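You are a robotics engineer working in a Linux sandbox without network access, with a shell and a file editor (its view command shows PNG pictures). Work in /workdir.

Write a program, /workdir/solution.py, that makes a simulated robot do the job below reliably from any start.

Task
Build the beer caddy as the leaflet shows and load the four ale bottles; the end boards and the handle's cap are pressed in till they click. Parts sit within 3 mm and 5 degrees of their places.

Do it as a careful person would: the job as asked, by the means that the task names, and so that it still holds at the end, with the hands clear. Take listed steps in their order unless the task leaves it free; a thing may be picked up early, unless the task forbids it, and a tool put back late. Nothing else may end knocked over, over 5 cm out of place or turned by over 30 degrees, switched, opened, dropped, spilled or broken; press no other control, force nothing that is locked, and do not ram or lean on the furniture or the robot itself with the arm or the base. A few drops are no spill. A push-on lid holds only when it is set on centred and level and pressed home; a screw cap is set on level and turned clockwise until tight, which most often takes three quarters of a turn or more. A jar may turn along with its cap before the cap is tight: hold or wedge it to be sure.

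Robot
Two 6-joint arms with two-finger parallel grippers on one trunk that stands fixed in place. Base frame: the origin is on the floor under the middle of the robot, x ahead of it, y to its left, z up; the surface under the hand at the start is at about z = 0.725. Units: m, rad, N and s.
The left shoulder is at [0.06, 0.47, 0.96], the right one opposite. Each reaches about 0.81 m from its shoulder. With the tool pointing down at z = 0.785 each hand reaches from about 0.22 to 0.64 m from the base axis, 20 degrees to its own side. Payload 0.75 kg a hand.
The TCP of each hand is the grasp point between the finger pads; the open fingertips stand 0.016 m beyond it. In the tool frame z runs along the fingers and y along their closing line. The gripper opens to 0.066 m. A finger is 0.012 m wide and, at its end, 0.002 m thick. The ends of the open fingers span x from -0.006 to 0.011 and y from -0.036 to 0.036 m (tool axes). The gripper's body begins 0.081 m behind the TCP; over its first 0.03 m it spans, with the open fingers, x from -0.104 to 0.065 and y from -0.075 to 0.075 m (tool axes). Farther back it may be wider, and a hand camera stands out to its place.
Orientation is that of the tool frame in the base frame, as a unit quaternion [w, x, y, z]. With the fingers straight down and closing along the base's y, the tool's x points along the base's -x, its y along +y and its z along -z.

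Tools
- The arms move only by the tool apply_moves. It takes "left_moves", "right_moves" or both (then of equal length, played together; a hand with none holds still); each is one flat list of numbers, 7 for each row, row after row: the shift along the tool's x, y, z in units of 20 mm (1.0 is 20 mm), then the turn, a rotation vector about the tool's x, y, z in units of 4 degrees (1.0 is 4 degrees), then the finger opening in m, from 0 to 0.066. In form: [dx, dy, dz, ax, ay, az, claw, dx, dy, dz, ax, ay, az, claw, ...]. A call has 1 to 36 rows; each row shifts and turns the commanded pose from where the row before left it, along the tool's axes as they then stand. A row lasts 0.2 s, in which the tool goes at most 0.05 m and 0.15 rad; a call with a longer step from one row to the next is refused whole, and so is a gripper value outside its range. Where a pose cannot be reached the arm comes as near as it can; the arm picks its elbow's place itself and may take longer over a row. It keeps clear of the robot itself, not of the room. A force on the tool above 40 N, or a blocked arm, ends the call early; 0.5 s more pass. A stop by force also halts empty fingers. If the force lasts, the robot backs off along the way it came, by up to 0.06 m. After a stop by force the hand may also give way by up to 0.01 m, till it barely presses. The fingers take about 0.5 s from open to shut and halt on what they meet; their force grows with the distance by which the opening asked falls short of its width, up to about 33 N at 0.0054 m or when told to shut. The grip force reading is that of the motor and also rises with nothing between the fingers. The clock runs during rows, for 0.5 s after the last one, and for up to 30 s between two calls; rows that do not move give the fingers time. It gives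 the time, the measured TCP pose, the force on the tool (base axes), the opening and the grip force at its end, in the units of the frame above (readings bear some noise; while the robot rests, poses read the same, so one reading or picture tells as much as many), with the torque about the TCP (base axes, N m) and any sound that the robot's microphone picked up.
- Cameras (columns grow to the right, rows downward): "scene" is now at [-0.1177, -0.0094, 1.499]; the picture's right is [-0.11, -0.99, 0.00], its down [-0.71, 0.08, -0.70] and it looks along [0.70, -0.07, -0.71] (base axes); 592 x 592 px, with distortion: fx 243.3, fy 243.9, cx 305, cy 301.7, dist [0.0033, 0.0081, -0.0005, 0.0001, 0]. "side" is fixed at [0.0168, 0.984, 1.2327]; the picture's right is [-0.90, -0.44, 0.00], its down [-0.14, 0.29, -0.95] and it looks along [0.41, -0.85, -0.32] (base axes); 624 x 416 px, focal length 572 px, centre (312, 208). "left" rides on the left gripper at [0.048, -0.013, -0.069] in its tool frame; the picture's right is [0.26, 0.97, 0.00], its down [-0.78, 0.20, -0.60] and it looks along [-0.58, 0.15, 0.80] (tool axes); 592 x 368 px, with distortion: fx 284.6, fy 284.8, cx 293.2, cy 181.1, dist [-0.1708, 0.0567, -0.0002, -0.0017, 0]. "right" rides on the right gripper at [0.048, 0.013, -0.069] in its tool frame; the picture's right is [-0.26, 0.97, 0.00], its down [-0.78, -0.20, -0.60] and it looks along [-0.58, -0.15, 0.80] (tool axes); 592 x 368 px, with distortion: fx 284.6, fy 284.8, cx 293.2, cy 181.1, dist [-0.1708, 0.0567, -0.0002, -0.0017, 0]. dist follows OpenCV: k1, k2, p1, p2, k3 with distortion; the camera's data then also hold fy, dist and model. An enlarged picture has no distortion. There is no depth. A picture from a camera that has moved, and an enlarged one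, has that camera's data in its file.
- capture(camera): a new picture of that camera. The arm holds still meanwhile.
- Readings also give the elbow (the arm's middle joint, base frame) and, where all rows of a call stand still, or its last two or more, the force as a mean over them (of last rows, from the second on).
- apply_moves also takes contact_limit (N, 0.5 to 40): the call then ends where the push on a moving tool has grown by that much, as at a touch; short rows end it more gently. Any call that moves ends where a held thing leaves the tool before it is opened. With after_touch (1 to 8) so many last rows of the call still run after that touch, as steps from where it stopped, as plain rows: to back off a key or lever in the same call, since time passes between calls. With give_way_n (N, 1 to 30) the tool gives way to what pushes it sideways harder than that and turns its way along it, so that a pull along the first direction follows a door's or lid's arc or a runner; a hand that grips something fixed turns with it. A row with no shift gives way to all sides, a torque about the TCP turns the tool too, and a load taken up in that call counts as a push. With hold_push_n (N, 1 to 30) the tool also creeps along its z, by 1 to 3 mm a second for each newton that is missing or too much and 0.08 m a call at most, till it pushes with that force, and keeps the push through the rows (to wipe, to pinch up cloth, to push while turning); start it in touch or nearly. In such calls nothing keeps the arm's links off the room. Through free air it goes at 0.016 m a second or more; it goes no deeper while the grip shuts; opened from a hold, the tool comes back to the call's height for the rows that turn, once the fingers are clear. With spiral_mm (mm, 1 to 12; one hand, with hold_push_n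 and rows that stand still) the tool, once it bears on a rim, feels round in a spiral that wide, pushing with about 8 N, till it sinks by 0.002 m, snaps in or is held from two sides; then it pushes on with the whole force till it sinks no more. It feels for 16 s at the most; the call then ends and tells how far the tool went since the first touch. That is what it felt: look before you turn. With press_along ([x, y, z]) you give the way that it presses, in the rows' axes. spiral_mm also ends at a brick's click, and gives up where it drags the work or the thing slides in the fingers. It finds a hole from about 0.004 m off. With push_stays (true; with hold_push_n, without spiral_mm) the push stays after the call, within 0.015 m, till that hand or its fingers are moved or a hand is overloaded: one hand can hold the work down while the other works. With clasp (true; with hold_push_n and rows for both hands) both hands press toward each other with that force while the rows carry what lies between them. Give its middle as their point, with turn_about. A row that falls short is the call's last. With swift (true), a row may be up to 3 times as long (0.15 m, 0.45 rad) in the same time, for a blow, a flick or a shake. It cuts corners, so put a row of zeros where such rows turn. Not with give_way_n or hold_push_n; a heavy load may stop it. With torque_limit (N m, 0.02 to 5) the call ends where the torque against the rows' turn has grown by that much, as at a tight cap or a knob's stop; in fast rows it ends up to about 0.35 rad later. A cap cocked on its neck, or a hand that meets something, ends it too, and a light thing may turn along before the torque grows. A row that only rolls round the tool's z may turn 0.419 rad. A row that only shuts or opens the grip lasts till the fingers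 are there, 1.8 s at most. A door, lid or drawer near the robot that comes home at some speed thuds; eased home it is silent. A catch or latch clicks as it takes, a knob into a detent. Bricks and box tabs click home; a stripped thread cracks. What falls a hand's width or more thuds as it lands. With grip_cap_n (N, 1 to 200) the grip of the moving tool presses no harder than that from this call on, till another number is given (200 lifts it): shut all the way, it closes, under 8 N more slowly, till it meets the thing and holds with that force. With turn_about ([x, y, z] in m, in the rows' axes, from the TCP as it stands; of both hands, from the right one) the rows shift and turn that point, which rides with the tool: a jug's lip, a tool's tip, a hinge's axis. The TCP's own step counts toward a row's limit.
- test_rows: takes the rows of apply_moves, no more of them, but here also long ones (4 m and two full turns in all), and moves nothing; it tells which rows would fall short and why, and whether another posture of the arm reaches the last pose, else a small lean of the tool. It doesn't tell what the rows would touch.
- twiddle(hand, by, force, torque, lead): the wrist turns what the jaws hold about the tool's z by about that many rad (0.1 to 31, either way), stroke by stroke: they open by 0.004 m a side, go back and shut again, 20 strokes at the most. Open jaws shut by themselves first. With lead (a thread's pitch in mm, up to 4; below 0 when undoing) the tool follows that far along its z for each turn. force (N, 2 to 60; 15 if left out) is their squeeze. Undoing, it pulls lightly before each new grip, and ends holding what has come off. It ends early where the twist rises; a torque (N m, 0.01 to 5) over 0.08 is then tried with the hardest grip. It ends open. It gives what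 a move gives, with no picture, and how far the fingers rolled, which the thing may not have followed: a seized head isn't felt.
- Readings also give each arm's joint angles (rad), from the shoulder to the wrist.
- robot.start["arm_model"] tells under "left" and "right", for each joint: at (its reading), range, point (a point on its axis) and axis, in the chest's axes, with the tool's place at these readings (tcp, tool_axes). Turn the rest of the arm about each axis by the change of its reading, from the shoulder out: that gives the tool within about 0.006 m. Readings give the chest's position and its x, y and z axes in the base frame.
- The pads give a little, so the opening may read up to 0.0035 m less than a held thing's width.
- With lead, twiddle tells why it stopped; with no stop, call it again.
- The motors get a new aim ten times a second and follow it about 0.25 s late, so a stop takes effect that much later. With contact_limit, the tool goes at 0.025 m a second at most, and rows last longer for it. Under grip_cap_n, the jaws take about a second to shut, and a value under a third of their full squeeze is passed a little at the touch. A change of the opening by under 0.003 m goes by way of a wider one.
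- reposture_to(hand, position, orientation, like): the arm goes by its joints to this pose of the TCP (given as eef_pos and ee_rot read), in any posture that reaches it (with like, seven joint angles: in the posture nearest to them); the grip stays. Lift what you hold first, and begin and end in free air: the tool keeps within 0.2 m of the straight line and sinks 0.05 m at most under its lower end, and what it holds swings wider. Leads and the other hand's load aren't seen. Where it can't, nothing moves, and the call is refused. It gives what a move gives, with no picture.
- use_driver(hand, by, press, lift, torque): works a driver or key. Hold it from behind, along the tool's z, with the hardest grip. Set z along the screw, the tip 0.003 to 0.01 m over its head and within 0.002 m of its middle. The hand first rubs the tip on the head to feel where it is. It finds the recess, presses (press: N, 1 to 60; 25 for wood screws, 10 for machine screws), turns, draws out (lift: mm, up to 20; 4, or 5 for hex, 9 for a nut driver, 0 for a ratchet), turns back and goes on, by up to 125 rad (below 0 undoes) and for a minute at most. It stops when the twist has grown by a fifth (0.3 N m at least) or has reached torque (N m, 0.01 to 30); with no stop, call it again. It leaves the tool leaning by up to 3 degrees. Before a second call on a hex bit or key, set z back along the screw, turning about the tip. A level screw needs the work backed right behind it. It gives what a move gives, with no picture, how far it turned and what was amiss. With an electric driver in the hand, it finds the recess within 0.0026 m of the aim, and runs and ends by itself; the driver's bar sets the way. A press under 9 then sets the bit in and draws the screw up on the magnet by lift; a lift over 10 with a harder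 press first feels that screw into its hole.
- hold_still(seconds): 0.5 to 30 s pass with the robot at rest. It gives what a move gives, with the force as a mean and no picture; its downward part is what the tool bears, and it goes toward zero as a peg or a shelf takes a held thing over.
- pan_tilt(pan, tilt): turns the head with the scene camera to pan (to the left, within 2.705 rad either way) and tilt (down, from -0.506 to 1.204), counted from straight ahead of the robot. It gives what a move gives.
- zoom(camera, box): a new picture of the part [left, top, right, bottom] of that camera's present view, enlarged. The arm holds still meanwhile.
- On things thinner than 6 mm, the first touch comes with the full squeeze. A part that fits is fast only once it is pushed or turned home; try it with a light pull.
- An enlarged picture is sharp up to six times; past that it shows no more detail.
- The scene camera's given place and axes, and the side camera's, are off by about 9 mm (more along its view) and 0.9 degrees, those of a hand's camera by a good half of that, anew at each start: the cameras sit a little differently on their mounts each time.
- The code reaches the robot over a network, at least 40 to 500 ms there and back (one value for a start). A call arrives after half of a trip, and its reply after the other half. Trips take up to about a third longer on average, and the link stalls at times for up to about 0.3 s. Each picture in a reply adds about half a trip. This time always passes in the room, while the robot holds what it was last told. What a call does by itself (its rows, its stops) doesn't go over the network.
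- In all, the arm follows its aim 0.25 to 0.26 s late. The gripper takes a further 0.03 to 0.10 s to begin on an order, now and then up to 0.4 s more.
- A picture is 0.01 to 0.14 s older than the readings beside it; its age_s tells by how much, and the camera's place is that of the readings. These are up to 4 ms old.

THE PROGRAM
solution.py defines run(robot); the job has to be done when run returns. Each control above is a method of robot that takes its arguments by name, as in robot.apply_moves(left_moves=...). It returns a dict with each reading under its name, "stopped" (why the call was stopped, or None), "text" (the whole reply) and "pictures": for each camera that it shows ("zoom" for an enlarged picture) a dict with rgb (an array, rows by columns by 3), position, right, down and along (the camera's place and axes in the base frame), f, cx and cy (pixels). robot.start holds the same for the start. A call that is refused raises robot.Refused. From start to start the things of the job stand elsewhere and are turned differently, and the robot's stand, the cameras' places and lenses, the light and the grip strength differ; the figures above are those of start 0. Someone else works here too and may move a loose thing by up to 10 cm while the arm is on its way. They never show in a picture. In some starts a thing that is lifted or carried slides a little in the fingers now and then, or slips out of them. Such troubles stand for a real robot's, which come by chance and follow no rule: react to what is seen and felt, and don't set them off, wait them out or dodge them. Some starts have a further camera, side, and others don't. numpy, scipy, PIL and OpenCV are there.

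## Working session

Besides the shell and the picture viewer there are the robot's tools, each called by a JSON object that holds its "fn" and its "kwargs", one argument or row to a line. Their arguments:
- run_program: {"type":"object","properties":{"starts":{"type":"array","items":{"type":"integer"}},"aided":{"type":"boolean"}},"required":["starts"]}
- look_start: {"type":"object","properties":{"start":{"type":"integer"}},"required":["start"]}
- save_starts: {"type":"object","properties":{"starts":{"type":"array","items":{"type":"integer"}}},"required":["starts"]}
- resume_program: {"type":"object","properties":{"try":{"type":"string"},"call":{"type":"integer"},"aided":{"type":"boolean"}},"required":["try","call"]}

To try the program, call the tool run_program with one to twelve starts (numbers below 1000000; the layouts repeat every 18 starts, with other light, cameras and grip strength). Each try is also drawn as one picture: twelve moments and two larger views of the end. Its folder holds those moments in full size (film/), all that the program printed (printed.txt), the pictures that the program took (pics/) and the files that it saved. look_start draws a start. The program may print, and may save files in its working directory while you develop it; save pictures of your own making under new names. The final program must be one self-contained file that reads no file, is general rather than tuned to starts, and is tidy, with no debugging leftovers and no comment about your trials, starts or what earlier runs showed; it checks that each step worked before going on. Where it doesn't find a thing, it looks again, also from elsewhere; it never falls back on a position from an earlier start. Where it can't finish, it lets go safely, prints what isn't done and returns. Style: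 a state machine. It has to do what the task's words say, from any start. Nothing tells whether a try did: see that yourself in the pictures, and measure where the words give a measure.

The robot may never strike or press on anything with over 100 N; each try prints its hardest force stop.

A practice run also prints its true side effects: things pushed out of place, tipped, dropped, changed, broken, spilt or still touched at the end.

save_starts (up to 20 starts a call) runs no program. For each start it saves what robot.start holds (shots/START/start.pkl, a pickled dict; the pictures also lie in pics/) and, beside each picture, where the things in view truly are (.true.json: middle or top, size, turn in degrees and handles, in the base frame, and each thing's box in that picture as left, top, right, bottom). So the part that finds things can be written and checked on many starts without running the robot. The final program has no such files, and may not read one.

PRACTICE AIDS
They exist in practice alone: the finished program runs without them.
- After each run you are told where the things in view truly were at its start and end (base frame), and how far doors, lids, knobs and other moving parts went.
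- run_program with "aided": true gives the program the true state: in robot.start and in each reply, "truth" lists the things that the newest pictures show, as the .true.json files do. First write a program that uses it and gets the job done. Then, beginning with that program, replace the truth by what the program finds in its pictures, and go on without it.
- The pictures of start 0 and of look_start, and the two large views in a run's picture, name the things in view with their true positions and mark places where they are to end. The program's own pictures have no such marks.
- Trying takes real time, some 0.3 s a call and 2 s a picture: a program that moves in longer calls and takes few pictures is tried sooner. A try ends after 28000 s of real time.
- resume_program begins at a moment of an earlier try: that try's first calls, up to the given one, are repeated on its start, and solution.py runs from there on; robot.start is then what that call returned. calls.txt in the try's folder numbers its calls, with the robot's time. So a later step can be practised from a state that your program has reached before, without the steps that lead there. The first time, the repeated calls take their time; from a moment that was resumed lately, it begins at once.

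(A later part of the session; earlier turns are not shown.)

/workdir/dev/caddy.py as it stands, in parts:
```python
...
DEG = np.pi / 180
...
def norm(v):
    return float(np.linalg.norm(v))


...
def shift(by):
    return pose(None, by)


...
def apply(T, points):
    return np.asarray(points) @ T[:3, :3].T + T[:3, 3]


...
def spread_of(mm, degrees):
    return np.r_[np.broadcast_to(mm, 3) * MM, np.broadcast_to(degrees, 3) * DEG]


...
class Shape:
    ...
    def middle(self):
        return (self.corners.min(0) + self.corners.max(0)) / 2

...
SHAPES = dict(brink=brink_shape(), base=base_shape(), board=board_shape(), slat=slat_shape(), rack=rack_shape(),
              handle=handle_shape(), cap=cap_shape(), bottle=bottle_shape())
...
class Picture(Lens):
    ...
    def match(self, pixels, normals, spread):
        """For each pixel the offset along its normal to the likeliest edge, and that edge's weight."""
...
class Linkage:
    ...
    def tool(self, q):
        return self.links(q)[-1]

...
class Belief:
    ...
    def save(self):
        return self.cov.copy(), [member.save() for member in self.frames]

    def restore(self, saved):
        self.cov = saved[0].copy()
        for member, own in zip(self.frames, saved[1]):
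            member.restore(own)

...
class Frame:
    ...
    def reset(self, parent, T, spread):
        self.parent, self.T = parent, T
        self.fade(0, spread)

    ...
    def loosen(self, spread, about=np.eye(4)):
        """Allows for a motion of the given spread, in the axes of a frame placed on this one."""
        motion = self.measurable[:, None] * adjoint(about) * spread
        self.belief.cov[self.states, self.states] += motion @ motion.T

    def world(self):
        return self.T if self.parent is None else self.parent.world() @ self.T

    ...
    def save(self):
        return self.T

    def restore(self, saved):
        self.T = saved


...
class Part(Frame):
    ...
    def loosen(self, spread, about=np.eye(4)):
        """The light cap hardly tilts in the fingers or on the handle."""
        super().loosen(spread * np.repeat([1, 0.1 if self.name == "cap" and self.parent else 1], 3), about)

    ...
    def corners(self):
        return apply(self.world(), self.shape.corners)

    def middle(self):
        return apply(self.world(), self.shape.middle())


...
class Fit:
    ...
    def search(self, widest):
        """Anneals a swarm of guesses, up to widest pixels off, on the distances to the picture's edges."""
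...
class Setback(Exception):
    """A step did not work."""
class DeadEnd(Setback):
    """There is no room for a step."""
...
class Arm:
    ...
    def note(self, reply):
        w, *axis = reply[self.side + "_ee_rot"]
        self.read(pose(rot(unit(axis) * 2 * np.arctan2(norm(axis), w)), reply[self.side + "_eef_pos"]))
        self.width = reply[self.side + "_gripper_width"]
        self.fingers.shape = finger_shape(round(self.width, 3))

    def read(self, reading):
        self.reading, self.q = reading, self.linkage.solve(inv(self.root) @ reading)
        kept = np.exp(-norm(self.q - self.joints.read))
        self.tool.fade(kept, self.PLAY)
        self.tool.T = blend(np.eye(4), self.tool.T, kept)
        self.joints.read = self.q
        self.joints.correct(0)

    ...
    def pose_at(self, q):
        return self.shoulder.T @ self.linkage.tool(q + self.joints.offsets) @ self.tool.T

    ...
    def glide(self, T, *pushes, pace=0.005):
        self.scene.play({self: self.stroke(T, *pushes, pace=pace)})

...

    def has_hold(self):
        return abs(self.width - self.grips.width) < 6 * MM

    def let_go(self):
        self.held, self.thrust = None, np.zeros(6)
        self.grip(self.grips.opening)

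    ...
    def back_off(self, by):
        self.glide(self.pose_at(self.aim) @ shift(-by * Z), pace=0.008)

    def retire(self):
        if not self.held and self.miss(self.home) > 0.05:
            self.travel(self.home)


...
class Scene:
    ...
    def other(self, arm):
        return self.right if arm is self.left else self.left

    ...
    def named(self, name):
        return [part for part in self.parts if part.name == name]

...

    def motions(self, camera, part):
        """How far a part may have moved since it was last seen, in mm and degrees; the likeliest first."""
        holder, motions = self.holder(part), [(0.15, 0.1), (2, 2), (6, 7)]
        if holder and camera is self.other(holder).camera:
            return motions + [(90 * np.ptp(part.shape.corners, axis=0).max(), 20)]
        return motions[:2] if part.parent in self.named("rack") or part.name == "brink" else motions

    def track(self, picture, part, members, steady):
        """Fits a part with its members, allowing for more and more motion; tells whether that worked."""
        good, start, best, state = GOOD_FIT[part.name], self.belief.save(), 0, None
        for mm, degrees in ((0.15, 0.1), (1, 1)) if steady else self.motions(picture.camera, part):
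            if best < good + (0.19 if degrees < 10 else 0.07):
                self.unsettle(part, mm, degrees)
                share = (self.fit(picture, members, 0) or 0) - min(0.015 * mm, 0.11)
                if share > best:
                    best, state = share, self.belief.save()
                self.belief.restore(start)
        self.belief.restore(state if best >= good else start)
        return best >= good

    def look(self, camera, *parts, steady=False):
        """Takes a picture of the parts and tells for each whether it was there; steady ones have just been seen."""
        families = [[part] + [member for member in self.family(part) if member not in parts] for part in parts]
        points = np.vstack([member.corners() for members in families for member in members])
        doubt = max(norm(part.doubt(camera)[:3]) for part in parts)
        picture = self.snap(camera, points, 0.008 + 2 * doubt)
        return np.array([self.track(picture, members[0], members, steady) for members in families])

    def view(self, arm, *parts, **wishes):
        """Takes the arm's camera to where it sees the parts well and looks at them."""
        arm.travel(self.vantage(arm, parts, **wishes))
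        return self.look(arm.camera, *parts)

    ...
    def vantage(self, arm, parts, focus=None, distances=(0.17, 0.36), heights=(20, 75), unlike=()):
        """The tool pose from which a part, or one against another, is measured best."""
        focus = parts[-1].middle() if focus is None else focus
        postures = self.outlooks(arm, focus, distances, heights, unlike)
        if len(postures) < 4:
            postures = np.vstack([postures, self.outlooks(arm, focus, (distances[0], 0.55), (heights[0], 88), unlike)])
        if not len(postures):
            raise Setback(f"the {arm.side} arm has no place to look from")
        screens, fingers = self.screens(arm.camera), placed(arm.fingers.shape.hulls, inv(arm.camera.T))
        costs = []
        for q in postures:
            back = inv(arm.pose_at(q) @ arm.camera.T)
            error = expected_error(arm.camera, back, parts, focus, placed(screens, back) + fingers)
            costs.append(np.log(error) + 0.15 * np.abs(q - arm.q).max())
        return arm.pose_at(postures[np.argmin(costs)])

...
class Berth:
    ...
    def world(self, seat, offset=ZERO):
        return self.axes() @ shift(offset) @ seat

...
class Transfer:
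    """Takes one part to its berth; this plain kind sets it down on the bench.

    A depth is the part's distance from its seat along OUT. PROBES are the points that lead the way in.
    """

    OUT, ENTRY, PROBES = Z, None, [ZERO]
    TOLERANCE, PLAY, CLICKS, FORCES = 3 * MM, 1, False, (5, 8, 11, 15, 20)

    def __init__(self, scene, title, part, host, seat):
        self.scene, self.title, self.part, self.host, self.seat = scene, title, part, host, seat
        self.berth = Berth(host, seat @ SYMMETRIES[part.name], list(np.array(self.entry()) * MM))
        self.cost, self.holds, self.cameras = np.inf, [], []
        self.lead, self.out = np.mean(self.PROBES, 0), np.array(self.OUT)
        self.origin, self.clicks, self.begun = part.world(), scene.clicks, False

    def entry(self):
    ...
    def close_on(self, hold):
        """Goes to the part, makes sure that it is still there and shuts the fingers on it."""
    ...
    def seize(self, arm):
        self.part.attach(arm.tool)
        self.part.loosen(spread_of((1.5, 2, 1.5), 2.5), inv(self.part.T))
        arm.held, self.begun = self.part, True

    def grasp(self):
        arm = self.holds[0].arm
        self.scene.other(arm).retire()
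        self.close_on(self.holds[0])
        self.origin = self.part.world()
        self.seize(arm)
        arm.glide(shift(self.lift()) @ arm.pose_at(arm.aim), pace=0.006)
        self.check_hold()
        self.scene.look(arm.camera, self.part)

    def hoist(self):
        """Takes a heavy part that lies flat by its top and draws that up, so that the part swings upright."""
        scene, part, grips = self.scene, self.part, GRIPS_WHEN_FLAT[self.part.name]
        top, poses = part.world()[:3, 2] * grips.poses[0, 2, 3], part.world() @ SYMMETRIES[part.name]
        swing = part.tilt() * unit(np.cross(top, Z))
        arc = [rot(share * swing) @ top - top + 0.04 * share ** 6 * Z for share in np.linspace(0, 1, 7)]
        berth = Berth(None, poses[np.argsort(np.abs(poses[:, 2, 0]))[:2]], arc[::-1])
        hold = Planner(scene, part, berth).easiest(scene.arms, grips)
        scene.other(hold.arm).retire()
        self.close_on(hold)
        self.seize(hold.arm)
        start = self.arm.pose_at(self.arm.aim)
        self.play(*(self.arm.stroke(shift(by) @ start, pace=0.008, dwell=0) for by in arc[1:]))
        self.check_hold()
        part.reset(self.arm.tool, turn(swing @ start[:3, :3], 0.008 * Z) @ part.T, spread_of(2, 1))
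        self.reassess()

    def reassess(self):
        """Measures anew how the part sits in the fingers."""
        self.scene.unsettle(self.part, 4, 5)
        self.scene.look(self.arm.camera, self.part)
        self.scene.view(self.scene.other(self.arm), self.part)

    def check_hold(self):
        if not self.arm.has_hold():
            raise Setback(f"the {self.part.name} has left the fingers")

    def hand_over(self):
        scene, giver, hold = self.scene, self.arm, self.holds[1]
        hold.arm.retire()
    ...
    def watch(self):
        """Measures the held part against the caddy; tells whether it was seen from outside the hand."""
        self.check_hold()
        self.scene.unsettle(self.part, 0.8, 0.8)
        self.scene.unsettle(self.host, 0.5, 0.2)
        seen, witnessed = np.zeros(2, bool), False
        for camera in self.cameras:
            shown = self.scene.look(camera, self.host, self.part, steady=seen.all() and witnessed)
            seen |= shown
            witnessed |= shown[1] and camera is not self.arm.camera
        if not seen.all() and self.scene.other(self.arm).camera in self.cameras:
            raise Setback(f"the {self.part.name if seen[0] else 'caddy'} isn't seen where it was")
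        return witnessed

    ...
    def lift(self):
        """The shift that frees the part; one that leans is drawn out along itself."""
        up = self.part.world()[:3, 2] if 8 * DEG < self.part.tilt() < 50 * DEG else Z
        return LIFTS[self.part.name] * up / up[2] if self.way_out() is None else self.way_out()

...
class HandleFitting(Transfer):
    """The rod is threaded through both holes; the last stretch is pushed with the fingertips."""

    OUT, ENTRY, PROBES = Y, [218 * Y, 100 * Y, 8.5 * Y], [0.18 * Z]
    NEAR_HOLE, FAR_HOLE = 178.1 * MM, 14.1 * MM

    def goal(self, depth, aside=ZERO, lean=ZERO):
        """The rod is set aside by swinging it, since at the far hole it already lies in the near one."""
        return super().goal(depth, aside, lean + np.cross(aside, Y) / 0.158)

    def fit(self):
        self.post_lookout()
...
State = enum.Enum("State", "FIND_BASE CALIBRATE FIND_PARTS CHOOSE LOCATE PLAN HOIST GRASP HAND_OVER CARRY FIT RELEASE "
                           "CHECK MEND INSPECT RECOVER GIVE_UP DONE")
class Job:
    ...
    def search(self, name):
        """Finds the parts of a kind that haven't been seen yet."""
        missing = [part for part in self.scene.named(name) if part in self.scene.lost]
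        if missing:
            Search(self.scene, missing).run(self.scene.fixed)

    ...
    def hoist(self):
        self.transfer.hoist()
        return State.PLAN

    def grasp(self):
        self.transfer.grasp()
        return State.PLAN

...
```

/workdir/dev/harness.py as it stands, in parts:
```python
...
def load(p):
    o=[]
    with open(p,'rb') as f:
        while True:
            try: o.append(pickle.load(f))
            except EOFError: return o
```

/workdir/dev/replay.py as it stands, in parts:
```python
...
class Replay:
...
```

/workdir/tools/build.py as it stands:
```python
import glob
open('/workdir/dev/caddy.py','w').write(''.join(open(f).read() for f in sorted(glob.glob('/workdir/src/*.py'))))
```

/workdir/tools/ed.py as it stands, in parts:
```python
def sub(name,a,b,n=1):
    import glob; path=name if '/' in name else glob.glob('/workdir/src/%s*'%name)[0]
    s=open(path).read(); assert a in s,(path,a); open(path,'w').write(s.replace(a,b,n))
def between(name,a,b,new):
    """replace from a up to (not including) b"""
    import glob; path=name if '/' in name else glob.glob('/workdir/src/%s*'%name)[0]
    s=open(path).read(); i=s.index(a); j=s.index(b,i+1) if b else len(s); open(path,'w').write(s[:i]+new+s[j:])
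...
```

```bash
cd /workdir; cat dev/harness.py | cut -c1-220; cat dev/off.py | cut -c1-200 | head -60; cat tools/ed.py; ls runs/04[3-9]*/log.pkl | tr '\n' ' '
```

```text
import os; os.environ['OMP_NUM_THREADS']=os.environ['OPENBLAS_NUM_THREADS']='1'
import sys,pickle,time,re; sys.path.insert(0,'/workdir/dev')
import caddy
from caddy import *
cv2.setNumThreads(1)
try:
    import threadpoolctl; threadpoolctl.threadpool_limits(1)
except Exception: pass
np.set_printoptions(suppress=True,linewidth=200,precision=2)
KNOWN=('stopped','text','time_s','pictures','truth','chest position','chest axes','head pan, tilt','taken','stops so far','hardest press of base, trunk or arm so far')
class Rec:
    """logs every call"""
    cur=None
    def __init__(s,robot,n0=0): s.r=robot; s.start=robot.start; s.Refused=robot.Refused; s.n=n0; s.t=0; s.truth=robot.start.get('truth'); s.f=open('log.pkl','wb'); Rec.cur=s; s.out=sys.stdout; sys.stdout=open('log.txt','
    def __getattr__(s,n):
        if n.startswith('__'): raise AttributeError(n)
        def f(**k):
            r=getattr(s.r,n)(**k); s.n+=1; s.t=r.get('time_s',s.t)
            if r.get('truth'): s.truth=r['truth']
            pickle.dump((s.n,n,k,{a:b for a,b in r.items() if a!='pictures'}),s.f); s.f.flush()
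            ex={a:b for a,b in r.items() if a not in KNOWN and 'of its own' not in a and not re.match('(left|right)(_(eef|ee_|ft_|wrist_t|gripper_w|grasp_f|joint a|elbow|mean f)| joints allow)',a)}
            if ex or r.get('stopped'): print('   !! call',s.n,'t',s.t,r.get('stopped'),ex)
            return r
        return f
    def __reduce__(s): return (_cur,())
def _cur(): return Rec.cur
_run=Fit.run; VERBOSE=[True]
def run_fit(self):
    before=self.poses(); d0=[p.doubt(self.picture.camera) for p in self.parts]
    share=_run(self); pic=self.picture; n=Rec.cur.n if Rec.cur else getattr(pic,'tag',0)
    if not hasattr(pic,'im'): pic.im=cv2.resize(pic.rgb[...,::-1],None,fx=2,fy=2,interpolation=cv2.INTER_CUBIC)
    if share is not None:
        for p,m in zip(self.outline.pixels,self.met): cv2.circle(pic.im,tuple(np.clip(np.rint(((p+.5)*2-.5)*16),-1e5,1e5).astype(int)),14,(0,255,0) if m>.5 else (0,0,255),-1,cv2.LINE_AA,4)
    os.makedirs('ov',exist_ok=True); cv2.imwrite('ov/%03d.jpg'%n,pic.im)
    if VERBOSE[0]: print('   fit',n,'+'.join(p.name for p in self.parts),'n',len(self.outline),'share',share and round(share,2),'z',round(norm(self.moved),1),'moved',twist_of(inv(before[0])@self.poses()[0])*1e3,'doubt',d
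    return share
Fit.run=run_fit
def save(obj,name=None):
    pickle.dump(obj,open('state_%s.pkl'%(name or Rec.cur.n),'wb')); print('saved state at call',Rec.cur.n,'t',Rec.cur.t,'cpu',round(time.process_time()))
def truth_objs(things):
    import vis0; return vis0.truth_objs(things)
def load(p):
    o=[]
    with open(p,'rb') as f:
        while True:
            try: o.append(pickle.load(f))
            except EOFError: return o
"""dry run of the planning on a perfect fake robot"""
from harness import *
import lay
def populate(S,things,o,spread=spread_of(1,.1)):
    S.parts=[]; S.lost=[]
    for k,T in truth_objs(things):
        if k=='handle': T=T@shift(-.004*Z)
        p=S.add(k,None,T,spread)
        if k=='rack':
            if T[0,0]<0: p.T=T@turn(np.pi*Z)
    S.room=shift((.31+o[0],S.named('rack')[0].T[1,3],BENCH_Z))
class Fake:
    Refused=KeyError
    def __init__(s,n): s.start=pickle.load(open(f'/workdir/shots/{n}/start.pkl','rb')); s.t=0
def play(S,rows):
    S.robot.t+=max(map(len,rows.values()))*.2+1
    for a in rows:
        a.read(a.root@a.linkage.tool(a.aim)); a.width=a.claw or a.grips.width; a.fingers.shape=finger_shape(round(a.width,3))
def why(P,arm,berth,grips):
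    hand=hand_balls(grips.opening); grips=grips.poses
    tools=[berth.world(berth.seats,o)[:,None]@grips for o in berth.entry]; tools+=[tools[-1]@shift(-b*Z) for b in (.02,.04)]
    q=arm.posture(np.reshape(tools,(len(tools),-1,4,4))); sl=arm.linkage.slack(q); ok=(sl.min(0)>.03)&(np.ptp(q,axis=0).max(1)<1.5)
    s='%s n=%d slack ok per step %s all %d best %.2f'%(arm.side,len(ok),(sl>.03).sum(1),ok.sum(),sl.min(0).max())
    if ok.any():
        g=np.array([arm.clearance(x[ok],P.obstacles,hand) for x in q]); s+=' gaps max %s joint %.1f n %d'%((g.max(1)*1e3).round(1),g.min(0).max()*1e3,(g.min(0)>0).sum())
    return s
def explain(P,G):
    print('   no plan for',P.part.name,P.part.middle(),'->',P.berth.world(P.berth.seats[0])[:3,3],'held' if P.holder else '')
    for a in P.scene.arms:
        if not P.holder: print('    take',why(P,a,Berth(None,P.part.world()@SYMMETRIES[P.part.name],[P.lift,ZERO]),G))
        print('    put ',why(P,a,P.berth,GRIPS[P.part.name]))
_find=Route.find
def find(R):
    t=time.process_time(); r=_find(R); t=time.process_time()-t
    if r is None or t>1.5 or len(r)>130: print('    route',r and len(r),'%.1fs'%t,R.arm.side,*R.ends,*[R.arm.pose_at(q)[:3,3] for q in R.ends],R.tight.min(1)*1e3+3)
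    return r
Route.find=find
if __name__=='__main__':
  Job.doubtful_joints=lambda J:[]; Search.run=lambda *a:0; Transfer.has_clicked=lambda T:T.CLICKS and J.state is State.CHECK
  Scene.play=play; Scene.look=lambda S,c,*p,**k:np.ones(len(p),bool); Scene.snap=lambda *a:None; Belief.fit=lambda *a:1
  def fit(T):
      if T.host: T.post_lookout()
      if T.part.name=='cap' and T.host: T.prop=Prop(T.scene)
      for e in T.berth.entry[1:]: T.arm.glide(T.arm.bringing(T.berth.world(T.seat,e)))
  for c in [Transfer]+Transfer.__subclasses__(): c.fit=fit
  _best=Planner.best
  def best(P,*a):
      p=_best(P,*a); P.scene.last=p
      if not p and os.environ.get('V'): explain(P,*a)
      return p
  Planner.best=best
  for s in map(int,sys.argv[1:]):
    J=Job(Fake(s)); S=J.scene; populate(S,lay.things(s),lay.stand(s)); J.base,=S.named('base'); J.state=State.CALIBRATE; J.rack,=S.named('rack'); J.brink.T=S.room.copy(); print('== layout',s,lay.stand
    for a in S.arms: a.retire()
    while J.state is not State.DONE and J.setbacks<2:
        st=J.state; J.step(); T=J.transfer
        if st is State.CHOOSE and J.state is State.LOCATE and T.host and T.part.name in os.environ.get('FLAT',''):
            p=T.part; m=p.middle(); sg=np.random.choice((1,-1))
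            if p.name=='slat': p.T=shift(-.003*Z)@turn(sg*np.pi/2*Y,m)@p.T
            if p.name=='board': p.T=shift(.05*Z)@turn(-np.pi/2*Y,p.T[:3,3])@p.T
def sub(name,a,b,n=1):
    import glob; path=name if '/' in name else glob.glob('/workdir/src/%s*'%name)[0]
    s=open(path).read(); assert a in s,(path,a); open(path,'w').write(s.replace(a,b,n))
def between(name,a,b,new):
    """replace from a up to (not including) b"""
    import glob; path=name if '/' in name else glob.glob('/workdir/src/%s*'%name)[0]
    s=open(path).read(); i=s.index(a); j=s.index(b,i+1) if b else len(s); open(path,'w').write(s[:i]+new+s[j:])
import atexit,os; atexit.register(lambda:os.system('python3 /workdir/tools/build.py'))
runs/043_start75/log.pkl runs/043_start77/log.pkl runs/043_start81/log.pkl runs/043_start84/log.pkl runs/044_start90/log.pkl runs/044_start93/log.pkl runs/044_start95/log.pkl runs/044_start96/log.pkl runs/045_start100/log.pkl runs/045_start102/log.pkl runs/045_start103/log.pkl runs/045_start99/log.pkl runs/046_start106/log.pkl runs/046_start107/log.pkl runs/046_start108/log.pkl runs/046_start119/log.pkl runs/047_start111/log.pkl runs/047_start113/log.pkl runs/047_start122/log.pkl runs/047_start124/log.pkl runs/048_start126/log.pkl runs/048_start127/log.pkl runs/048_start128/log.pkl runs/048_start130/log.pkl runs/048_start132/log.pkl runs/048_start133/log.pkl runs/048_start135/log.pkl runs/048_start136/log.pkl runs/049_start137/log.pkl runs/049_start138/log.pkl runs/049_start139/log.pkl runs/049_start141/log.pkl runs/049_start142/log.pkl runs/049_start143/log.pkl runs/049_start147/log.pkl runs/049_start148/log.pkl runs/049_start149/log.pkl runs/049_start151/log.pkl runs/049_start152/log.pkl runs/049_start158/log.pkl 
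```

```bash
cd /workdir; ls dev | tr '\n' ' '; echo; head -qn1 dev/*.py | grep '"""' | cut -c1-130; ls runs/049_start147/pics | head -12 | tr '\n' ' '; ls runs/049_start147/pics | wc -l; ls runs/049_start147/pics | tail -4; cat runs/049_start147/pics/$(ls runs/049_start147/pics | grep zoom.json | head -1); df -h /workdir | tail -1
```

```text
__pycache__ a_.py an.py ba.py ba2.py caddy.py capst.py cm.py cm2.py col.py diag.py drop.py exp.py ffit.py ffit2.py fit1.py g1.py g2.py gaps.py harness.py inject.py inject2.py jumps.py kdata.pkl kfit.py kfit2.py kfit3.py kin0.py kreg.py kreg2.py lay.py live.py mc.py off.py ov pics.py q1.py q2.py q3.py q4.py q5.py rect.py replay.py salv.py salv2.py slide.py slide2.py slips.py srch.py srch2.py t1.py t2.py t3.py t4.py tr.py vis0.py 
"""Builds the beer caddy as the leaflet shows and loads the four ale bottles.
"""practice: drops parts on the way and takes pictures of where they land"""
"""least gap of hand body/forearm to things other than the caddy and the part, per state"""
"""practice: the whole job, with parts dropped on purpose to exercise the recovery"""
"""practice: the whole job, with joints popped on purpose"""
"""runs the job with logging, saving of states, and optional truth"""
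"""planning for dropped parts"""
"""dry run of the planning on a perfect fake robot"""
"""re-runs the filter over recorded pictures, from GRASP (or CARRY) to RELEASE of each transfer of a kind"""
"""offline: 6-DoF search on the drop pictures"""
"""offline: from the state at FIND_PARTS, search rack/brink/bottles in the recorded pictures"""
"""watch lines with the true offsets: run from to"""
000_left.json 000_left.png 000_right.json 000_right.png 000_scene.json 000_scene.png 000_side.json 000_side.png 001_zoom.json 001_zoom.png 002_zoom.json 002_zoom.png 522
521_zoom.json
521_zoom.png
523_zoom.json
523_zoom.png
{"position": [0.2907, 0.0913, 1.0694], "right": [-0.2525, 0.9673, 0.0221], "down": [0.7846, 0.1914, 0.5897], "along": [0.5663, 0.1663, -0.8073], "f": 373.9, "cx": 297.8, "cy": 208.8, "age_s": 0.104}/dev/vda        252G   14G   68G  17% /
```

```bash
cd /workdir; cat dev/replay.py dev/pics.py | cut -c1-260; sed -n '/^class Picture/,/^class /p' src/c_picture.py | head -30
```

```text
"""re-runs the filter over recorded pictures, from GRASP (or CARRY) to RELEASE of each transfer of a kind"""
import io,contextlib
from live import *
import json
cv2.imwrite=lambda *a:0
class Stop(Exception): pass
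class Replay:
    Refused=KeyError
    def __init__(s,d,n0,n1):
        s.L=[l for l in load(d+'/log.pkl')]; Z=[l[0] for l in s.L if l[1]=='zoom']; F=sorted(glob.glob(d+'/pics/*zoom.png'),key=lambda f:int(f.split('/')[-1].split('_')[0])); s.F=dict(zip(Z,F[len(F)-len(Z):])); s.L={l[0]:l for l in s.L}; s.n=n0; s.n1=n1; s.t=0
    def apply_moves(s,**k):
        while s.n<s.n1 and s.L[s.n+1][1]!='zoom': s.n+=1; s.last=s.L[s.n][3]
        if s.last is None: raise Stop
        return s.last
    def zoom(s,camera,box):
        while s.n<s.n1 and s.L[s.n+1][1]=='zoom':
            s.n+=1; l=s.L[s.n]; s.truth=l[3].get('truth')
            if l[2]['camera']==camera:
                f=s.F[s.n]; data=json.load(open(f[:-3]+'json')); data['rgb']=cv2.imread(f)[...,::-1]; return dict(pictures=dict(zoom=data))
        raise Stop
def segments(d,word):
    st=[(l.split()[0],int(l.split()[2]),l) for l in open(d+'/log.txt') if re.match('[A-Z_]+ call',l)]
    for i,(s,n,l) in enumerate(st):
        if s=='GRASP' and word in l and 'aside' not in l:
            e=next((m for t,m,_ in st[i:] if t in('RELEASE','RECOVER')),None)
            f=next((m for t,m,_ in st[i:] if t=='FIT'),None)
            if e and f and f<=e and not any(t=='HAND_OVER' for t,m,_ in st[i:] if m<f): yield n,f,e
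ERR=[]
def watch(T,_w=Transfer.watch):
    _w(T); R=Rec.cur; tr=[t for k in range(R.n-2,R.n+1) for t in R.L[k][3].get('truth') or []]
    b=[t for t in tr if t['name']=='caddy base']; c=min([t for t in tr if T.part.name in t['name']],key=lambda t:norm(t['centre']-T.part.middle()))
    if b: ERR.append([*(T.part.middle()-T.host.middle()-c['centre']+b[0]['centre'])*1e3,np.arccos(abs(T.part.world()[2,2]))/DEG,c['tilt']])
Transfer.watch=watch
Route.find=lambda R:[R.ends[1]]; Arm.nearby=lambda a,T:a.posture(T); Arm.miss=lambda a,T:0; Transfer.plan=lambda T:True; Scene.vantage=lambda S,a,*x,**k:a.home
if __name__=='__main__':
  ALL=[]
  for pat in sys.argv[2:]:
   for d in sorted(glob.glob('/workdir/runs/%s*'%pat)):
    for n0,nf,n1 in segments(d,sys.argv[1]):
        Rec.cur=Replay(d,n0,n1); J=pickle.load(open(d+'/state_%d.pkl'%n0,'rb')); ERR.clear()
        cams={l[2]['camera'] for k,l in Rec.cur.L.items() if nf<k<=n1 and l[1]=='zoom'}; J.scene.witnesses=lambda *a:[c for c in J.scene.fixed if c.name in cams][:1]
        for p in J.scene.parts: p.shape=SHAPES[p.name]
        with contextlib.redirect_stdout(sys.stdout if os.environ.get('V') else io.StringIO()):
            try:
                while J.state not in(State.RELEASE,State.RECOVER): J.step()
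            except Stop: pass
        if ERR: E=np.array(ERR); ALL+=ERR; print(d[-2:],n0,'dxy',np.hypot(*E[:,:2].T).round(0),'tilt',E[:,3].round(0),E[:,4])
  E=np.array(ALL); print('rms',np.sqrt((E[:,:3]**2).mean(0)),'tilt err',np.sqrt(((E[:,3]-E[:,4])**2).mean()),len(E))
from harness import *
import glob,json
def raw(run,n):
    d=glob.glob('/workdir/runs/%s*'%run)[0]
    L=[l[0] for l in load(d+'/log.pkl') if l[1]=='zoom']; F=sorted(glob.glob(d+'/pics/*zoom.png'),key=lambda f:int(f.split('/')[-1].split('_')[0])); f=F[len(F)-len(L)+L.index(n)]
    data=json.load(open(f[:-3]+'json')); data['rgb']=cv2.imread(f)[...,::-1]; return data
class Picture(Lens):
    """An undistorted picture and its edges."""

    BINS = 12

    def __init__(self, data, camera=None):
        super().__init__(data)
        self.camera, self.rgb = camera, np.ascontiguousarray(data["rgb"], np.uint8)
        self.log = np.log(cv2.GaussianBlur(self.rgb.astype(np.float32), (0, 0), 0.8) + 25)
        self._distances = None

    def edge_distance(self, pixels, normals):
        """How far each pixel lies from the nearest edge that runs the same way."""
        if self._distances is None:
            smooth = cv2.GaussianBlur(self.log, (0, 0), 0.7)
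            gx, gy = (cv2.Sobel(smooth, cv2.CV_32F, *way) * 1250 for way in ((1, 0), (0, 1)))
            edges = cv2.Canny(gx.astype(np.int16), gy.astype(np.int16), 170, 350, L2gradient=True)
            twice = np.arctan2(2 * (gx * gy).sum(2), (gx * gx - gy * gy).sum(2))
            self._distances = np.array([cv2.distanceTransform(np.uint8(
                (edges == 0) | (np.cos(twice - 2 * np.pi * k / self.BINS) < 0.83)), cv2.DIST_L2, 3)
                for k in range(self.BINS)])
        way = np.rint(np.arctan2(normals[..., 1], normals[..., 0]) * self.BINS / np.pi).astype(int)
        cell = np.clip(np.rint(pixels).astype(int), 0, self.size - 1)
        return self._distances[way % self.BINS, cell[..., 1], cell[..., 0]]

    def match(self, pixels, normals, spread):
        """For each pixel the offset along its normal to the likeliest edge, and that edge's weight."""
        steps = np.arange(-int(3 * spread) - 4, int(3 * spread) + 5)
        across = pixels[:, None] + steps[:, None] * normals[:, None]
        along = normals[:, None, ::-1] * [-1, 1]
```

```bash
cd /workdir; cp -r src /tmp/src_1500; cp dev/caddy.py /tmp/caddy_1500.py; cat > dev/rp2.py <<'E'
"""replays the watch steps of FIT states with the present filter: word runs..."""
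from replay import *
import caddy
Transfer.watch=watch.__defaults__[0]
ALL=[];bad=0
for pat in sys.argv[2:]:
  for d in sorted(glob.glob('/workdir/runs/%s*'%pat)):
    T=open(d+'/log.txt').read().split('\n'); st=[(i,l) for i,l in enumerate(T) if re.match('[A-Z_]+ call',l)]
    for (i,l),(j,l2) in zip(st,st[1:]):
        if not(l.startswith('FIT') and l.strip().endswith(sys.argv[1]) and 'aside' not in l): continue
        n0,n1=int(l.split()[2]),int(l2.split()[2]); R=Rec.cur=Replay(d,n0,n1)
        try: J=pickle.load(open(d+'/state_%d.pkl'%n0,'rb'))
        except Exception as e: print(d,e); continue
        S=J.scene; X_=J.transfer; S.squeeze=0
        if J.state is not State.FIT or J.setbacks: continue
        for p in S.parts: p.shape=SHAPES[p.name]
        cams={c.name:c for c in [*S.fixed,S.left.camera,S.right.camera]}; E=[]
        ws=[int(x.split()[1]) for x in T[i:j] if x.startswith('  watch')][:int(os.environ.get('N',99))]
        for w in ws:
            k=w
            while R.L[k][1]=='zoom': k-=1
            for m in range(R.n+1,k+1):
                if R.L[m][1]!='zoom':
                    for a in S.arms: a.note(R.L[m][3])
            R.n=k; X_.cameras=[cams[R.L[m][2]['camera']] for m in range(k+1,w+1)]
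            with contextlib.redirect_stdout(sys.stdout if os.environ.get('V') else io.StringIO()):
                try: X_.watch()
                except Setback as e: print(d[14:],w,e,file=sys.stderr); bad+=1; continue
            tr=[t for m in range(w-3,w+1) for t in R.L[m][3].get('truth') or []]
            b=[t for t in tr if t['name']=='caddy base']; c=min([t for t in tr if X_.part.name in t['name'].split()],key=lambda t:norm(t['centre']-X_.part.middle()))
            if b: E.append([*(X_.part.middle()-X_.host.middle()-c['centre']+b[-1]['centre'])*1e3,np.arccos(abs(X_.part.world()[2,2]))/DEG-min(c['tilt'],180-c['tilt'])])
        if E: ALL+=E; E=np.array(E); print(d[14:],n0,'err',np.linalg.norm(E[:,:3],axis=1).round(0).astype(int),'tilt %.1f'%abs(E[:,3]).max())
E=np.array(ALL); print('rms',np.sqrt((E**2).mean(0)),'median',np.median(abs(E),0),len(E),'setbacks',bad,'cpu',round(time.process_time()))
E
cd dev; (python3 rp2.py handle 049 047_start113 048_start135 > /tmp/h0.txt 2>&1 &  python3 rp2.py board 049 045 046_start119 > /tmp/b0.txt 2>&1; wait); cat /tmp/h0.txt | cut -c1-150; tail -4 /tmp/b0.txt; (python3 rp2.py bottle 049 > /tmp/o0.txt 2>&1 &  python3 rp2.py slat 049 > /tmp/s0.txt 2>&1; python3 rp2.py cap 049 048 > /tmp/c0.txt 2>&1; wait); tail -qn1 /tmp/[osc]0.txt
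```

```text
049_start138 366 err [1 1 0 1 1 1 0 1 1] tilt 0.8
049_start139 331 err [3 2 2 2 1 1 1 1 1] tilt 0.4
049_start141 368 err [1 1 1 2 1 1 2 2 1] tilt 0.5
049_start142 360 err [1 2 1 2 2 2 1 2 1] tilt 0.3
049_start147 291 err [16 32 29 24] tilt 18.1
049_start148 383 err [3 2 2 2 2 2 2 2 2 1 1 1 2 2] tilt 0.9
049_start149 315 err [4 3 3 3 3 2 2 1 1] tilt 1.0
049_start151 317 err [2 2 1 2 1 2 1 1 2] tilt 0.7
049_start152 354 err [6 5 5 5 4 3 1 2 2] tilt 0.7
049_start158 358 err [1 1 1 1 1 1 1 1 1] tilt 0.6
047_start113 313 err [ 2  2  2 15  2  2  2  1  2  2  2] tilt 5.4
048_start135 255 err [1 1 1 1 1 1 1 1 1] tilt 0.6
rms [2.55 2.51 4.21 2.7 ] median [0.79 0.93 0.59 0.26] 110 setbacks 0 cpu 66
045_start99 157 err [1 1 1] tilt 0.5
046_start119 143 err [2 2 2 1 2 1] tilt 0.5
046_start119 199 err [2 2 3 2 2 2] tilt 0.6
rms [1.01 0.8  0.97 0.4 ] median [0.67 0.52 0.8  0.24] 155 setbacks 0 cpu 79
rms [1.43 4.06 1.67 3.63] median [0.68 0.84 0.3  0.55] 61 setbacks 0 cpu 34
rms [0.95 1.36 1.68 0.64] median [0.52 0.75 1.05 0.4 ] 256 setbacks 0 cpu 186
rms [0.42 1.09 0.48 0.39] median [0.3  0.65 0.3  0.31] 168 setbacks 0 cpu 60
```

```bash
cd /workdir/tools; cat > /tmp/e.py <<'E'
from ed import *
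between('g','    def motions(self, camera, part):','    def look(self, camera','''    def motions(self, camera, part):
        """How far a part may have moved, in mm and degrees, and sunk in the fingers; the likeliest first."""
        holder, motions = self.holder(part), [(0.15, 0.1, 0), (2, 2, 0), (6, 7, 0)]
        if holder and camera is not holder.camera and holder.headroom() > 0.025:
            motions.append((2, 3, holder.headroom()))
        if holder and camera is self.other(holder).camera:
            motions.append((6, 20, holder.headroom()))
        return motions[:2] if part.parent in self.named("rack") or part.name == "brink" else motions

    def track(self, picture, part, members, steady):
        """Fits a part with its members, allowing for more and more motion; tells whether that worked."""
        holder, good, start, best, state = self.holder(part), GOOD_FIT[part.name], self.belief.save(), 0, None
        for mm, degrees, sink in ((0.15, 0.1, 0), (1, 1, 0)) if steady else self.motions(picture.camera, part):
            if best < good + (0.19 if degrees < 10 else 0.07):
                self.unsettle(part, mm, degrees)
                if holder and picture.camera is not holder.camera:
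                    holder.unsettle(min(1.3 * mm, 3), sink)
                share = (self.fit(picture, members, 0) or 0) - min(0.015 * mm + 0.04 * bool(sink), 0.11)
                if share > best:
                    best, state = share, self.belief.save()
                self.belief.restore(start)
        self.belief.restore(state if best >= good else start)
        return best >= good

''')
sub('f','''    def has_hold(self):''','''    def headroom(self):
        """How far the held part can sink before it leaves the fingers."""
        return self.held.corners()[:, 2].max() - self.tool.world()[2, 3] + 0.01

    def unsettle(self, mm, sink):
        """Allows for the hand's being off by so many mm, and for its part's having sunk by up to sink."""
        self.tool.loosen(spread_of(mm, mm / 8))
        self.held.T = inv(self.tool.world()) @ shift(-sink / 2 * Z) @ self.held.world()
        self.held.loosen(np.r_[sink / 3 * Z, ZERO], inv(self.held.world()))

    def has_hold(self):''')
between('j','    def grasp(self):','    def hoist(self):','''    def grasp(self):
        arm = self.holds[0].arm
        self.scene.other(arm).retire()
        self.close_on(self.holds[0])
        self.origin, lift = self.part.world(), self.lift()
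        self.seize(arm)
        lag = self.raise_by(lift)
        if lag > 0.55:
            arm.glide(shift(min(lag - 1, 0) * lift) @ arm.pose_at(arm.aim))
            self.part.reset(None, self.origin, spread_of(2, 1))
            arm.let_go()
            arm.back_off(arm.grips.back)
            raise Setback(f"the fingers slid along the {self.part.name}")
        if lag > 0.2:
            self.raise_by(lag * lift)

    def raise_by(self, lift):
        """Lifts the part and tells by what share of the way it has stayed behind, sliding in the fingers."""
        scene, arm, part, pinched = self.scene, self.arm, self.part, inv(self.part.T)[:3, 3]

        def lag():
            return (arm.tool.world()[:3, 3] - apply(part.world(), pinched)) @ lift / (lift @ lift)

        arm.glide(shift(lift) @ arm.pose_at(arm.aim), pace=0.006)
        self.check_hold()
        witnesses = scene.witnesses([part], part.middle()) if arm.headroom() > 0.04 else []
        if not all([scene.look(camera, part).all() for camera in (*witnesses, arm.camera)]) or lag() > 0.3:
            self.reassess()
        return lag()

''')
between('j','    def reassess(self):','    def check_hold(self):','''    def reassess(self):
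        """Measures anew how the part sits in the fingers."""
        scene = self.scene
        scene.unsettle(self.part, 4, 5)
        scene.look(self.arm.camera, self.part)
        try:
            scene.view(scene.other(self.arm), self.part)
        except DeadEnd:
            for camera in scene.fixed:
                scene.look(camera, self.part)

''')
sub('g','raise Setback(f"the {arm.side} arm has no place to look from")','raise DeadEnd(f"the {arm.side} arm has no place to look from")')
sub('j','''        seen, witnessed = np.zeros(2, bool), False
        for camera in self.cameras:
            shown = self.scene.look(camera, self.host, self.part, steady=seen.all() and witnessed)
''','''        seen, witnessed, before = np.zeros(2, bool), False, self.scene.belief.save()
        for camera in self.cameras:
            shown = self.scene.look(camera, self.host, self.part, steady=seen.all() and witnessed)
            if self.IN_PLAIN_VIEW and camera is self.arm.camera and not shown[1]:
                self.scene.belief.restore(before)
                raise Setback(f"the cameras disagree about the {self.part.name}")
''')
sub('j','''    A depth is the part's distance from its seat along OUT. PROBES are the points that lead the way in.
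    """

    OUT, ENTRY, PROBES = Z, None, [ZERO]
''','''    A depth is the part's distance from its seat along OUT. PROBES are the points that lead the way in.
    IN_PLAIN_VIEW tells that the camera of the hand that holds the part always sees it well.
    """

    OUT, ENTRY, PROBES, IN_PLAIN_VIEW = Z, None, [ZERO], False
''')
sub('j','''    OUT, ENTRY, PROBES = Y, [218 * Y, 100 * Y, 8.5 * Y], [0.18 * Z]''','''    OUT, ENTRY, PROBES, IN_PLAIN_VIEW = Y, [218 * Y, 100 * Y, 8.5 * Y], [0.18 * Z], True''')
E
PYTHONPATH=. python3 /tmp/e.py; cd ../dev
(python3 rp2.py handle 049 047_start113 048_start135 > /tmp/h1.txt 2>&1 &  python3 rp2.py board 049 045 046_start119 > /tmp/b1.txt 2>&1; wait); cat /tmp/h1.txt | cut -c1-150; tail -4 /tmp/b1.txt; (python3 rp2.py bottle 049 > /tmp/o1.txt 2>&1 &  python3 rp2.py slat 049 > /tmp/s1.txt 2>&1; python3 rp2.py cap 049 048 > /tmp/c1.txt 2>&1; wait); tail -qn1 /tmp/[osc]1.txt
```

```text
049_start147 301 the cameras disagree about the handle
049_start147 305 the cameras disagree about the handle
049_start148 427 the cameras disagree about the handle
049_start148 437 the cameras disagree about the handle
049_start148 442 the cameras disagree about the handle
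049_start148 446 the cameras disagree about the handle
049_start138 366 err [1 1 1 1 1 0 1 1 1] tilt 0.8
049_start139 331 err [3 2 2 2 2 1 1 1 1] tilt 0.7
049_start141 368 err [1 1 1 2 2 1 1 2 1] tilt 0.5
049_start142 360 err [1 2 1 2 2 1 1 2 1] tilt 0.3
049_start147 291 err [4 2] tilt 0.6
049_start148 383 err [3 2 2 2 3 2 1 2 2 1] tilt 0.9
049_start149 315 err [4 3 3 3 3 2 2 1 1] tilt 1.0
049_start151 317 err [2 1 1 2 1 1 1 1 2] tilt 0.7
049_start152 354 err [6 5 5 5 4 3 1 2 2] tilt 0.7
049_start158 358 err [1 1 1 1 1 1 1 1 1] tilt 0.6
047_start113 313 err [3 2 2 2 2 2 2 1 2 2 2] tilt 0.8
048_start135 255 err [1 3 3 2 4 1 1 0 1] tilt 0.9
rms [1.57 1.15 0.76 0.39] median [0.75 0.94 0.47 0.24] 104 setbacks 6 cpu 59
045_start99 157 err [1 1 1] tilt 0.5
046_start119 143 err [2 2 2 1 2 1] tilt 0.5
046_start119 199 err [3 2 3 3 2 2] tilt 0.6
rms [1.08 1.72 1.35 0.36] median [0.78 0.81 1.05 0.25] 155 setbacks 0 cpu 76
rms [1.95 4.03 2.67 3.64] median [0.74 0.81 0.41 0.54] 61 setbacks 0 cpu 30
rms [1.11 2.15 1.77 0.64] median [0.6  0.79 1.07 0.43] 256 setbacks 0 cpu 186
rms [0.44 1.09 0.48 0.38] median [0.3  0.67 0.3  0.3 ] 168 setbacks 0 cpu 57
```

```bash
cd /workdir/dev; for k in b o c; do paste -d'\n' /tmp/${k}0.txt /tmp/${k}1.txt | python3 -c "
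import sys,re
L=sys.stdin.read().split('\n')
for a,b in zip(L[::2],L[1::2]):
    f=lambda s:max(map(int,re.search(r'err \[(.*?)\]',s)[1].split())) if 'err [' in s else 0
    if abs(f(a)-f(b))>1 or f(b)>5: print('$k',a[:90],'->',b[b.index('err'):][:80])
"; done; V=1 python3 rp2.py handle 049_start147 049_start148 2>&1 | grep -v ' base ' | sed 's/  */ /g' | cut -c1-130 | head -70
```

```text
b 049_start137 122 err [1 1 1 1] tilt 0.4 -> err [3 1 1 4] tilt 0.6
b 049_start147 92 err [3 2 2 2 2 2 2] tilt 0.6 -> err [5 2 3 2 2 2 3] tilt 0.6
b 049_start148 208 err [1 1 2 2] tilt 0.9 -> err [3 2 4 4] tilt 0.7
b 049_start148 246 err [1 0 1] tilt 0.8 -> err [2 3 4] tilt 0.4
b 049_start149 168 err [2 2 2] tilt 0.2 -> err [4 2 3] tilt 0.4
b 049_start151 123 err [3 1 1 1 3] tilt 0.9 -> err [6 5 6 6 6] tilt 0.9
b 049_start152 137 err [3 3 2 2 2 2 2] tilt 0.9 -> err [5 5 2 2 2 2 2] tilt 0.7
b 045_start100 191 err [1 1 1 0 1] tilt 0.9 -> err [3 3 3 3 1] tilt 0.6
o 049_start137 616 err [7 5 3 4 2 2] tilt 2.6 -> err [7 6 4 3 2 2] tilt 2.6
o 049_start138 542 err [2 2 2 1 2 2] tilt 0.7 -> err [5 1 1 1 4 3] tilt 0.9
o 049_start141 580 err [1 1 1 1 0 1 3] tilt 1.1 -> err [ 2 10  1  1  1  1  3] tilt 1.6
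o 049_start141 629 err [1 1 2 1 7 7] tilt 3.2 -> err [1 2 2 1 1 4] tilt 1.1
o 049_start142 655 err [2 1 2 1 1 5] tilt 2.1 -> err [2 1 2 1 1 1] tilt 0.6
o 049_start148 586 err [1 2 3 3 3 1 2 3 2] tilt 0.9 -> err [3 4 6 5 7 6 5 1 2] tilt 0.9
o 049_start148 645 err [4 1 1 1 1 2 2] tilt 0.9 -> err [ 2  1  1  1  1  9 15] tilt 0.8
o 049_start148 694 err [2 2 2 2 1 2 1 1 2] tilt 0.9 -> err [3 2 3 4 4 9 1 2 2] tilt 0.9
o 049_start149 544 err [7 4 3 2 3 3 2] tilt 0.8 -> err [5 4 3 2 3 2 3] tilt 0.8
o 049_start149 596 err [2 3 2 4 3 2] tilt 0.6 -> err [ 2  6 11  9  3  2] tilt 0.9
o 049_start151 444 err [2 3 5 4 3 3] tilt 1.3 -> err [3 3 6 4 3 3] tilt 1.2
o 049_start158 550 err [1 2 1 1 1 1 3] tilt 0.9 -> err [3 4 4 4 3 6 3] tilt 0.8
o 049_start158 649 err [3 2 2 2 2 7 3] tilt 0.4 -> err [3 2 1 2 1 5 4] tilt 0.7
c 049_start139 392 err [ 2 22  2  4  3 14  8] tilt 9.0 -> err [ 2 16 11 11  4 14  8] tilt 9.7
c 049_start141 432 err [1 0 6] tilt 10.9 -> err [1 1 6] tilt 10.9
c 049_start149 403 err [2 4 3 3 3] tilt 1.6 -> err [ 2  3  5 17  3] tilt 1.6
c 048_start136 412 err [ 1 17  1  3] tilt 10.6 -> err [ 1 17  1  3] tilt 10.6
049_start147 301 the cameras disagree about the handle
049_start147 305 the cameras disagree about the handle
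049_start148 427 the cameras disagree about the handle
049_start148 437 the cameras disagree about the handle
049_start148 442 the cameras disagree about the handle
049_start148 446 the cameras disagree about the handle
 see 293 right handle ok 0.59/237/z2 0.78/252/z2 0.88/252/z1 moved 15.0 mm 9.4 deg
 see 294 left handle ok 0.49/253/z2 0.79/262/z8 moved 14.4 mm 8.9 deg
 see 295 side handle ok 0.89/127/z2 moved 3.5 mm 0.5 deg
 watch 295 off [ -0.4 219.7 -0. ] rot [-0.6 0.1 -0.9] doubt [0.7 1.1 1.1] caddy [354.8 3.6] -1.1
 see 299 right handle ok 0.57/239/z2 0.62/226/z3 0.66/228/z2 0.59/229/z3 0.77/259/z1 moved 13.8 mm 14.6 deg
 see 300 left handle NO 0.35/178/z3 0.35/180/z3 moved 0.0 mm 0.0 deg
 see 303 right handle ok 0.61/240/z1 0.61/232/z1 0.72/228/z2 0.65/229/z3 0.77/257/z2 moved 20.1 mm 15.2 deg
 see 304 left handle NO 0.32/180/z5 0.38/175/z4 moved 0.0 mm 0.0 deg
 see 308 right handle ok 0.68/232/z1 0.74/234/z1 0.72/233/z1 moved 5.5 mm 2.8 deg
 see 309 left handle ok 0.88/267/z2 moved 1.0 mm 1.3 deg
 see 310 side handle ok 0.89/222/z1 moved 0.2 mm 0.1 deg
 watch 310 off [ -1.1 184.9 2. ] rot [ 1.3 0.3 13.1] doubt [0.3 0.8 0.5] caddy [364.3 -28.2] -7.9
049_start147 291 err [4 2] tilt 0.6
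 see 385 right handle ok 0.81/222/z2 moved 8.0 mm 4.1 deg
 see 386 left handle ok 0.80/107/z4 moved 6.2 mm 3.4 deg
 see 387 side handle ok 0.89/72/z1 moved 0.6 mm 0.1 deg
 watch 387 off [ -0.3 219.3 -6.7] rot [1. 0.1 0.3] doubt [0.4 0.8 0.5] caddy [339.5 100.1] 0.3
 see 390 right handle ok 0.83/220/z2 moved 1.9 mm 0.9 deg
 see 391 left handle ok 0.85/112/z2 moved 2.0 mm 1.1 deg
 see 392 side handle ok 0.81/49/z1 moved 0.6 mm 0.3 deg
 watch 392 off [ 0.2 201.4 0.1] rot [-7.1 -0.1 -0.1] doubt [0.2 0.3 0.4] caddy [339.5 100.2] 0.4
 see 394 right handle ok 0.83/201/z2 moved 1.9 mm 1.0 deg
 see 395 left handle ok 0.88/111/z1 moved 1.3 mm 0.7 deg
 see 396 side handle ok 0.95/33/z0 moved 0.1 mm 0.0 deg
 watch 396 off [ 0.9 182.3 -0.8] rot [-6.6 -0.1 0.3] doubt [0.5 0.8 0.4] caddy [339.6 100.2] 0.4
 see 399 right handle ok 0.61/214/z1 0.75/215/z2 0.77/213/z2 moved 7.4 mm 1.5 deg
 see 400 left handle ok 0.91/103/z1 moved 2.7 mm 0.4 deg
 see 401 side handle ok 0.88/75/z3 moved 4.0 mm 0.4 deg
 watch 401 off [ -0.1 176.5 -1.4] rot [ 0.9 -0.3 0. ] doubt [0.4 0.6 0.5] caddy [339.5 100.2] 0.4
 see 403 right handle ok 0.62/204/z2 0.62/216/z2 0.66/215/z1 0.60/205/z1 moved 1.6 mm 0.7 deg
 see 404 left handle ok 0.84/103/z3 moved 1.2 mm 0.5 deg
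 see 405 side handle ok 0.81/76/z2 moved 0.7 mm 0.1 deg
 watch 405 off [ 1.6 130.1 -2.7] rot [0.6 0.2 0.4] doubt [0.3 0.5 0.4] caddy [339.5 100.2] 0.4
 see 407 right handle ok 0.78/161/z1 0.78/163/z1 0.78/161/z0 moved 0.6 mm 0.2 deg
 see 408 left handle ok 0.95/104/z1 moved 0.2 mm 0.2 deg
 see 409 side handle ok 0.95/77/z1 moved 0.3 mm 0.1 deg
 watch 409 off [ 1. 80. -2.9] rot [0.6 0.3 0.2] doubt [0.3 0.6 0.3] caddy [339.5 100.2] 0.4
 see 411 right handle ok 0.70/122/z1 0.71/123/z1 0.72/123/z0 moved 0.7 mm 0.2 deg
 see 412 left handle ok 0.90/106/z2 moved 0.7 mm 0.4 deg
 see 413 side handle ok 0.94/47/z1 moved 0.3 mm 0.0 deg
 watch 413 off [-0.5 35.8 -0.4] rot [ 0. -0.1 -0.1] doubt [0.4 0.8 0.3] caddy [339.5 100.1] 0.4
 see 415 right handle ok 0.70/101/z1 0.70/105/z1 0.71/103/z1 moved 1.1 mm 0.4 deg
 see 416 left handle ok 0.91/92/z1 moved 0.6 mm 0.1 deg
 see 417 side handle ok 0.93/60/z1 moved 0.3 mm 0.1 deg
 watch 417 off [-0.5 19.3 1.7] rot [-0.6 -0.2 -0. ] doubt [0.5 0.9 0.3] caddy [339.5 100. ] 0.4
 see 420 right handle ok 0.69/95/z1 0.71/94/z1 0.73/94/z1 moved 0.4 mm 0.3 deg
 see 421 left handle ok 0.88/87/z1 moved 1.1 mm 0.7 deg
 see 422 side handle ok 0.92/64/z1 moved 0.1 mm 0.2 deg
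 watch 422 off [-0.5 14.3 -2.3] rot [ 0.6 -0.3 0.1] doubt [0.4 0.8 0.3] caddy [339.5 99. ] 0.2
 see 425 right handle ok 0.53/100/z2 0.63/100/z2 0.77/95/z2 moved 17.9 mm 5.6 deg
 see 426 left handle NO 0.30/69/z3 0.30/70/z3 moved 0.0 mm 0.0 deg
 see 430 right handle ok 0.76/95/z1 0.77/95/z1 0.78/98/z1 moved 0.8 mm 0.4 deg
 see 431 left handle ok 0.88/78/z1 moved 1.4 mm 0.9 deg
 see 432 side handle ok 0.94/54/z1 moved 0.2 mm 0.2 deg
 watch 432 off [-2.3 14.2 -1.2] rot [ 0.2 -0.1 -0.4] doubt [0.4 0.8 0.3] caddy [339. 99.3] 0.5
 see 435 right handle ok 0.53/101/z3 0.65/94/z2 0.69/92/z2 0.81/90/z2 moved 20.1 mm 5.3 deg
 see 436 left handle NO 0.31/69/z2 0.35/70/z3 moved 0.0 mm 0.0 deg
 see 440 right handle ok 0.49/101/z2 0.63/101/z2 0.70/92/z2 0.80/74/z2 moved 24.7 mm 8.7 deg
 see 441 left handle NO 0.21/59/z3 0.25/87/z3 moved 0.0 mm 0.0 deg
 see 444 right handle ok 0.58/94/z2 0.63/91/z2 0.68/90/z2 0.78/76/z2 moved 22.5 mm 7.1 deg
 see 445 left handle NO 0.31/74/z7 0.31/71/z7 moved 0.0 mm 0.0 deg
049_start148 383 err [3 2 2 2 3 2 1 2 2 1] tilt 0.9
rms [1.33 1.33 1.31 0.59] median [0.98 1.12 1.1 0.58] 12 setbacks 6 cpu 13
```

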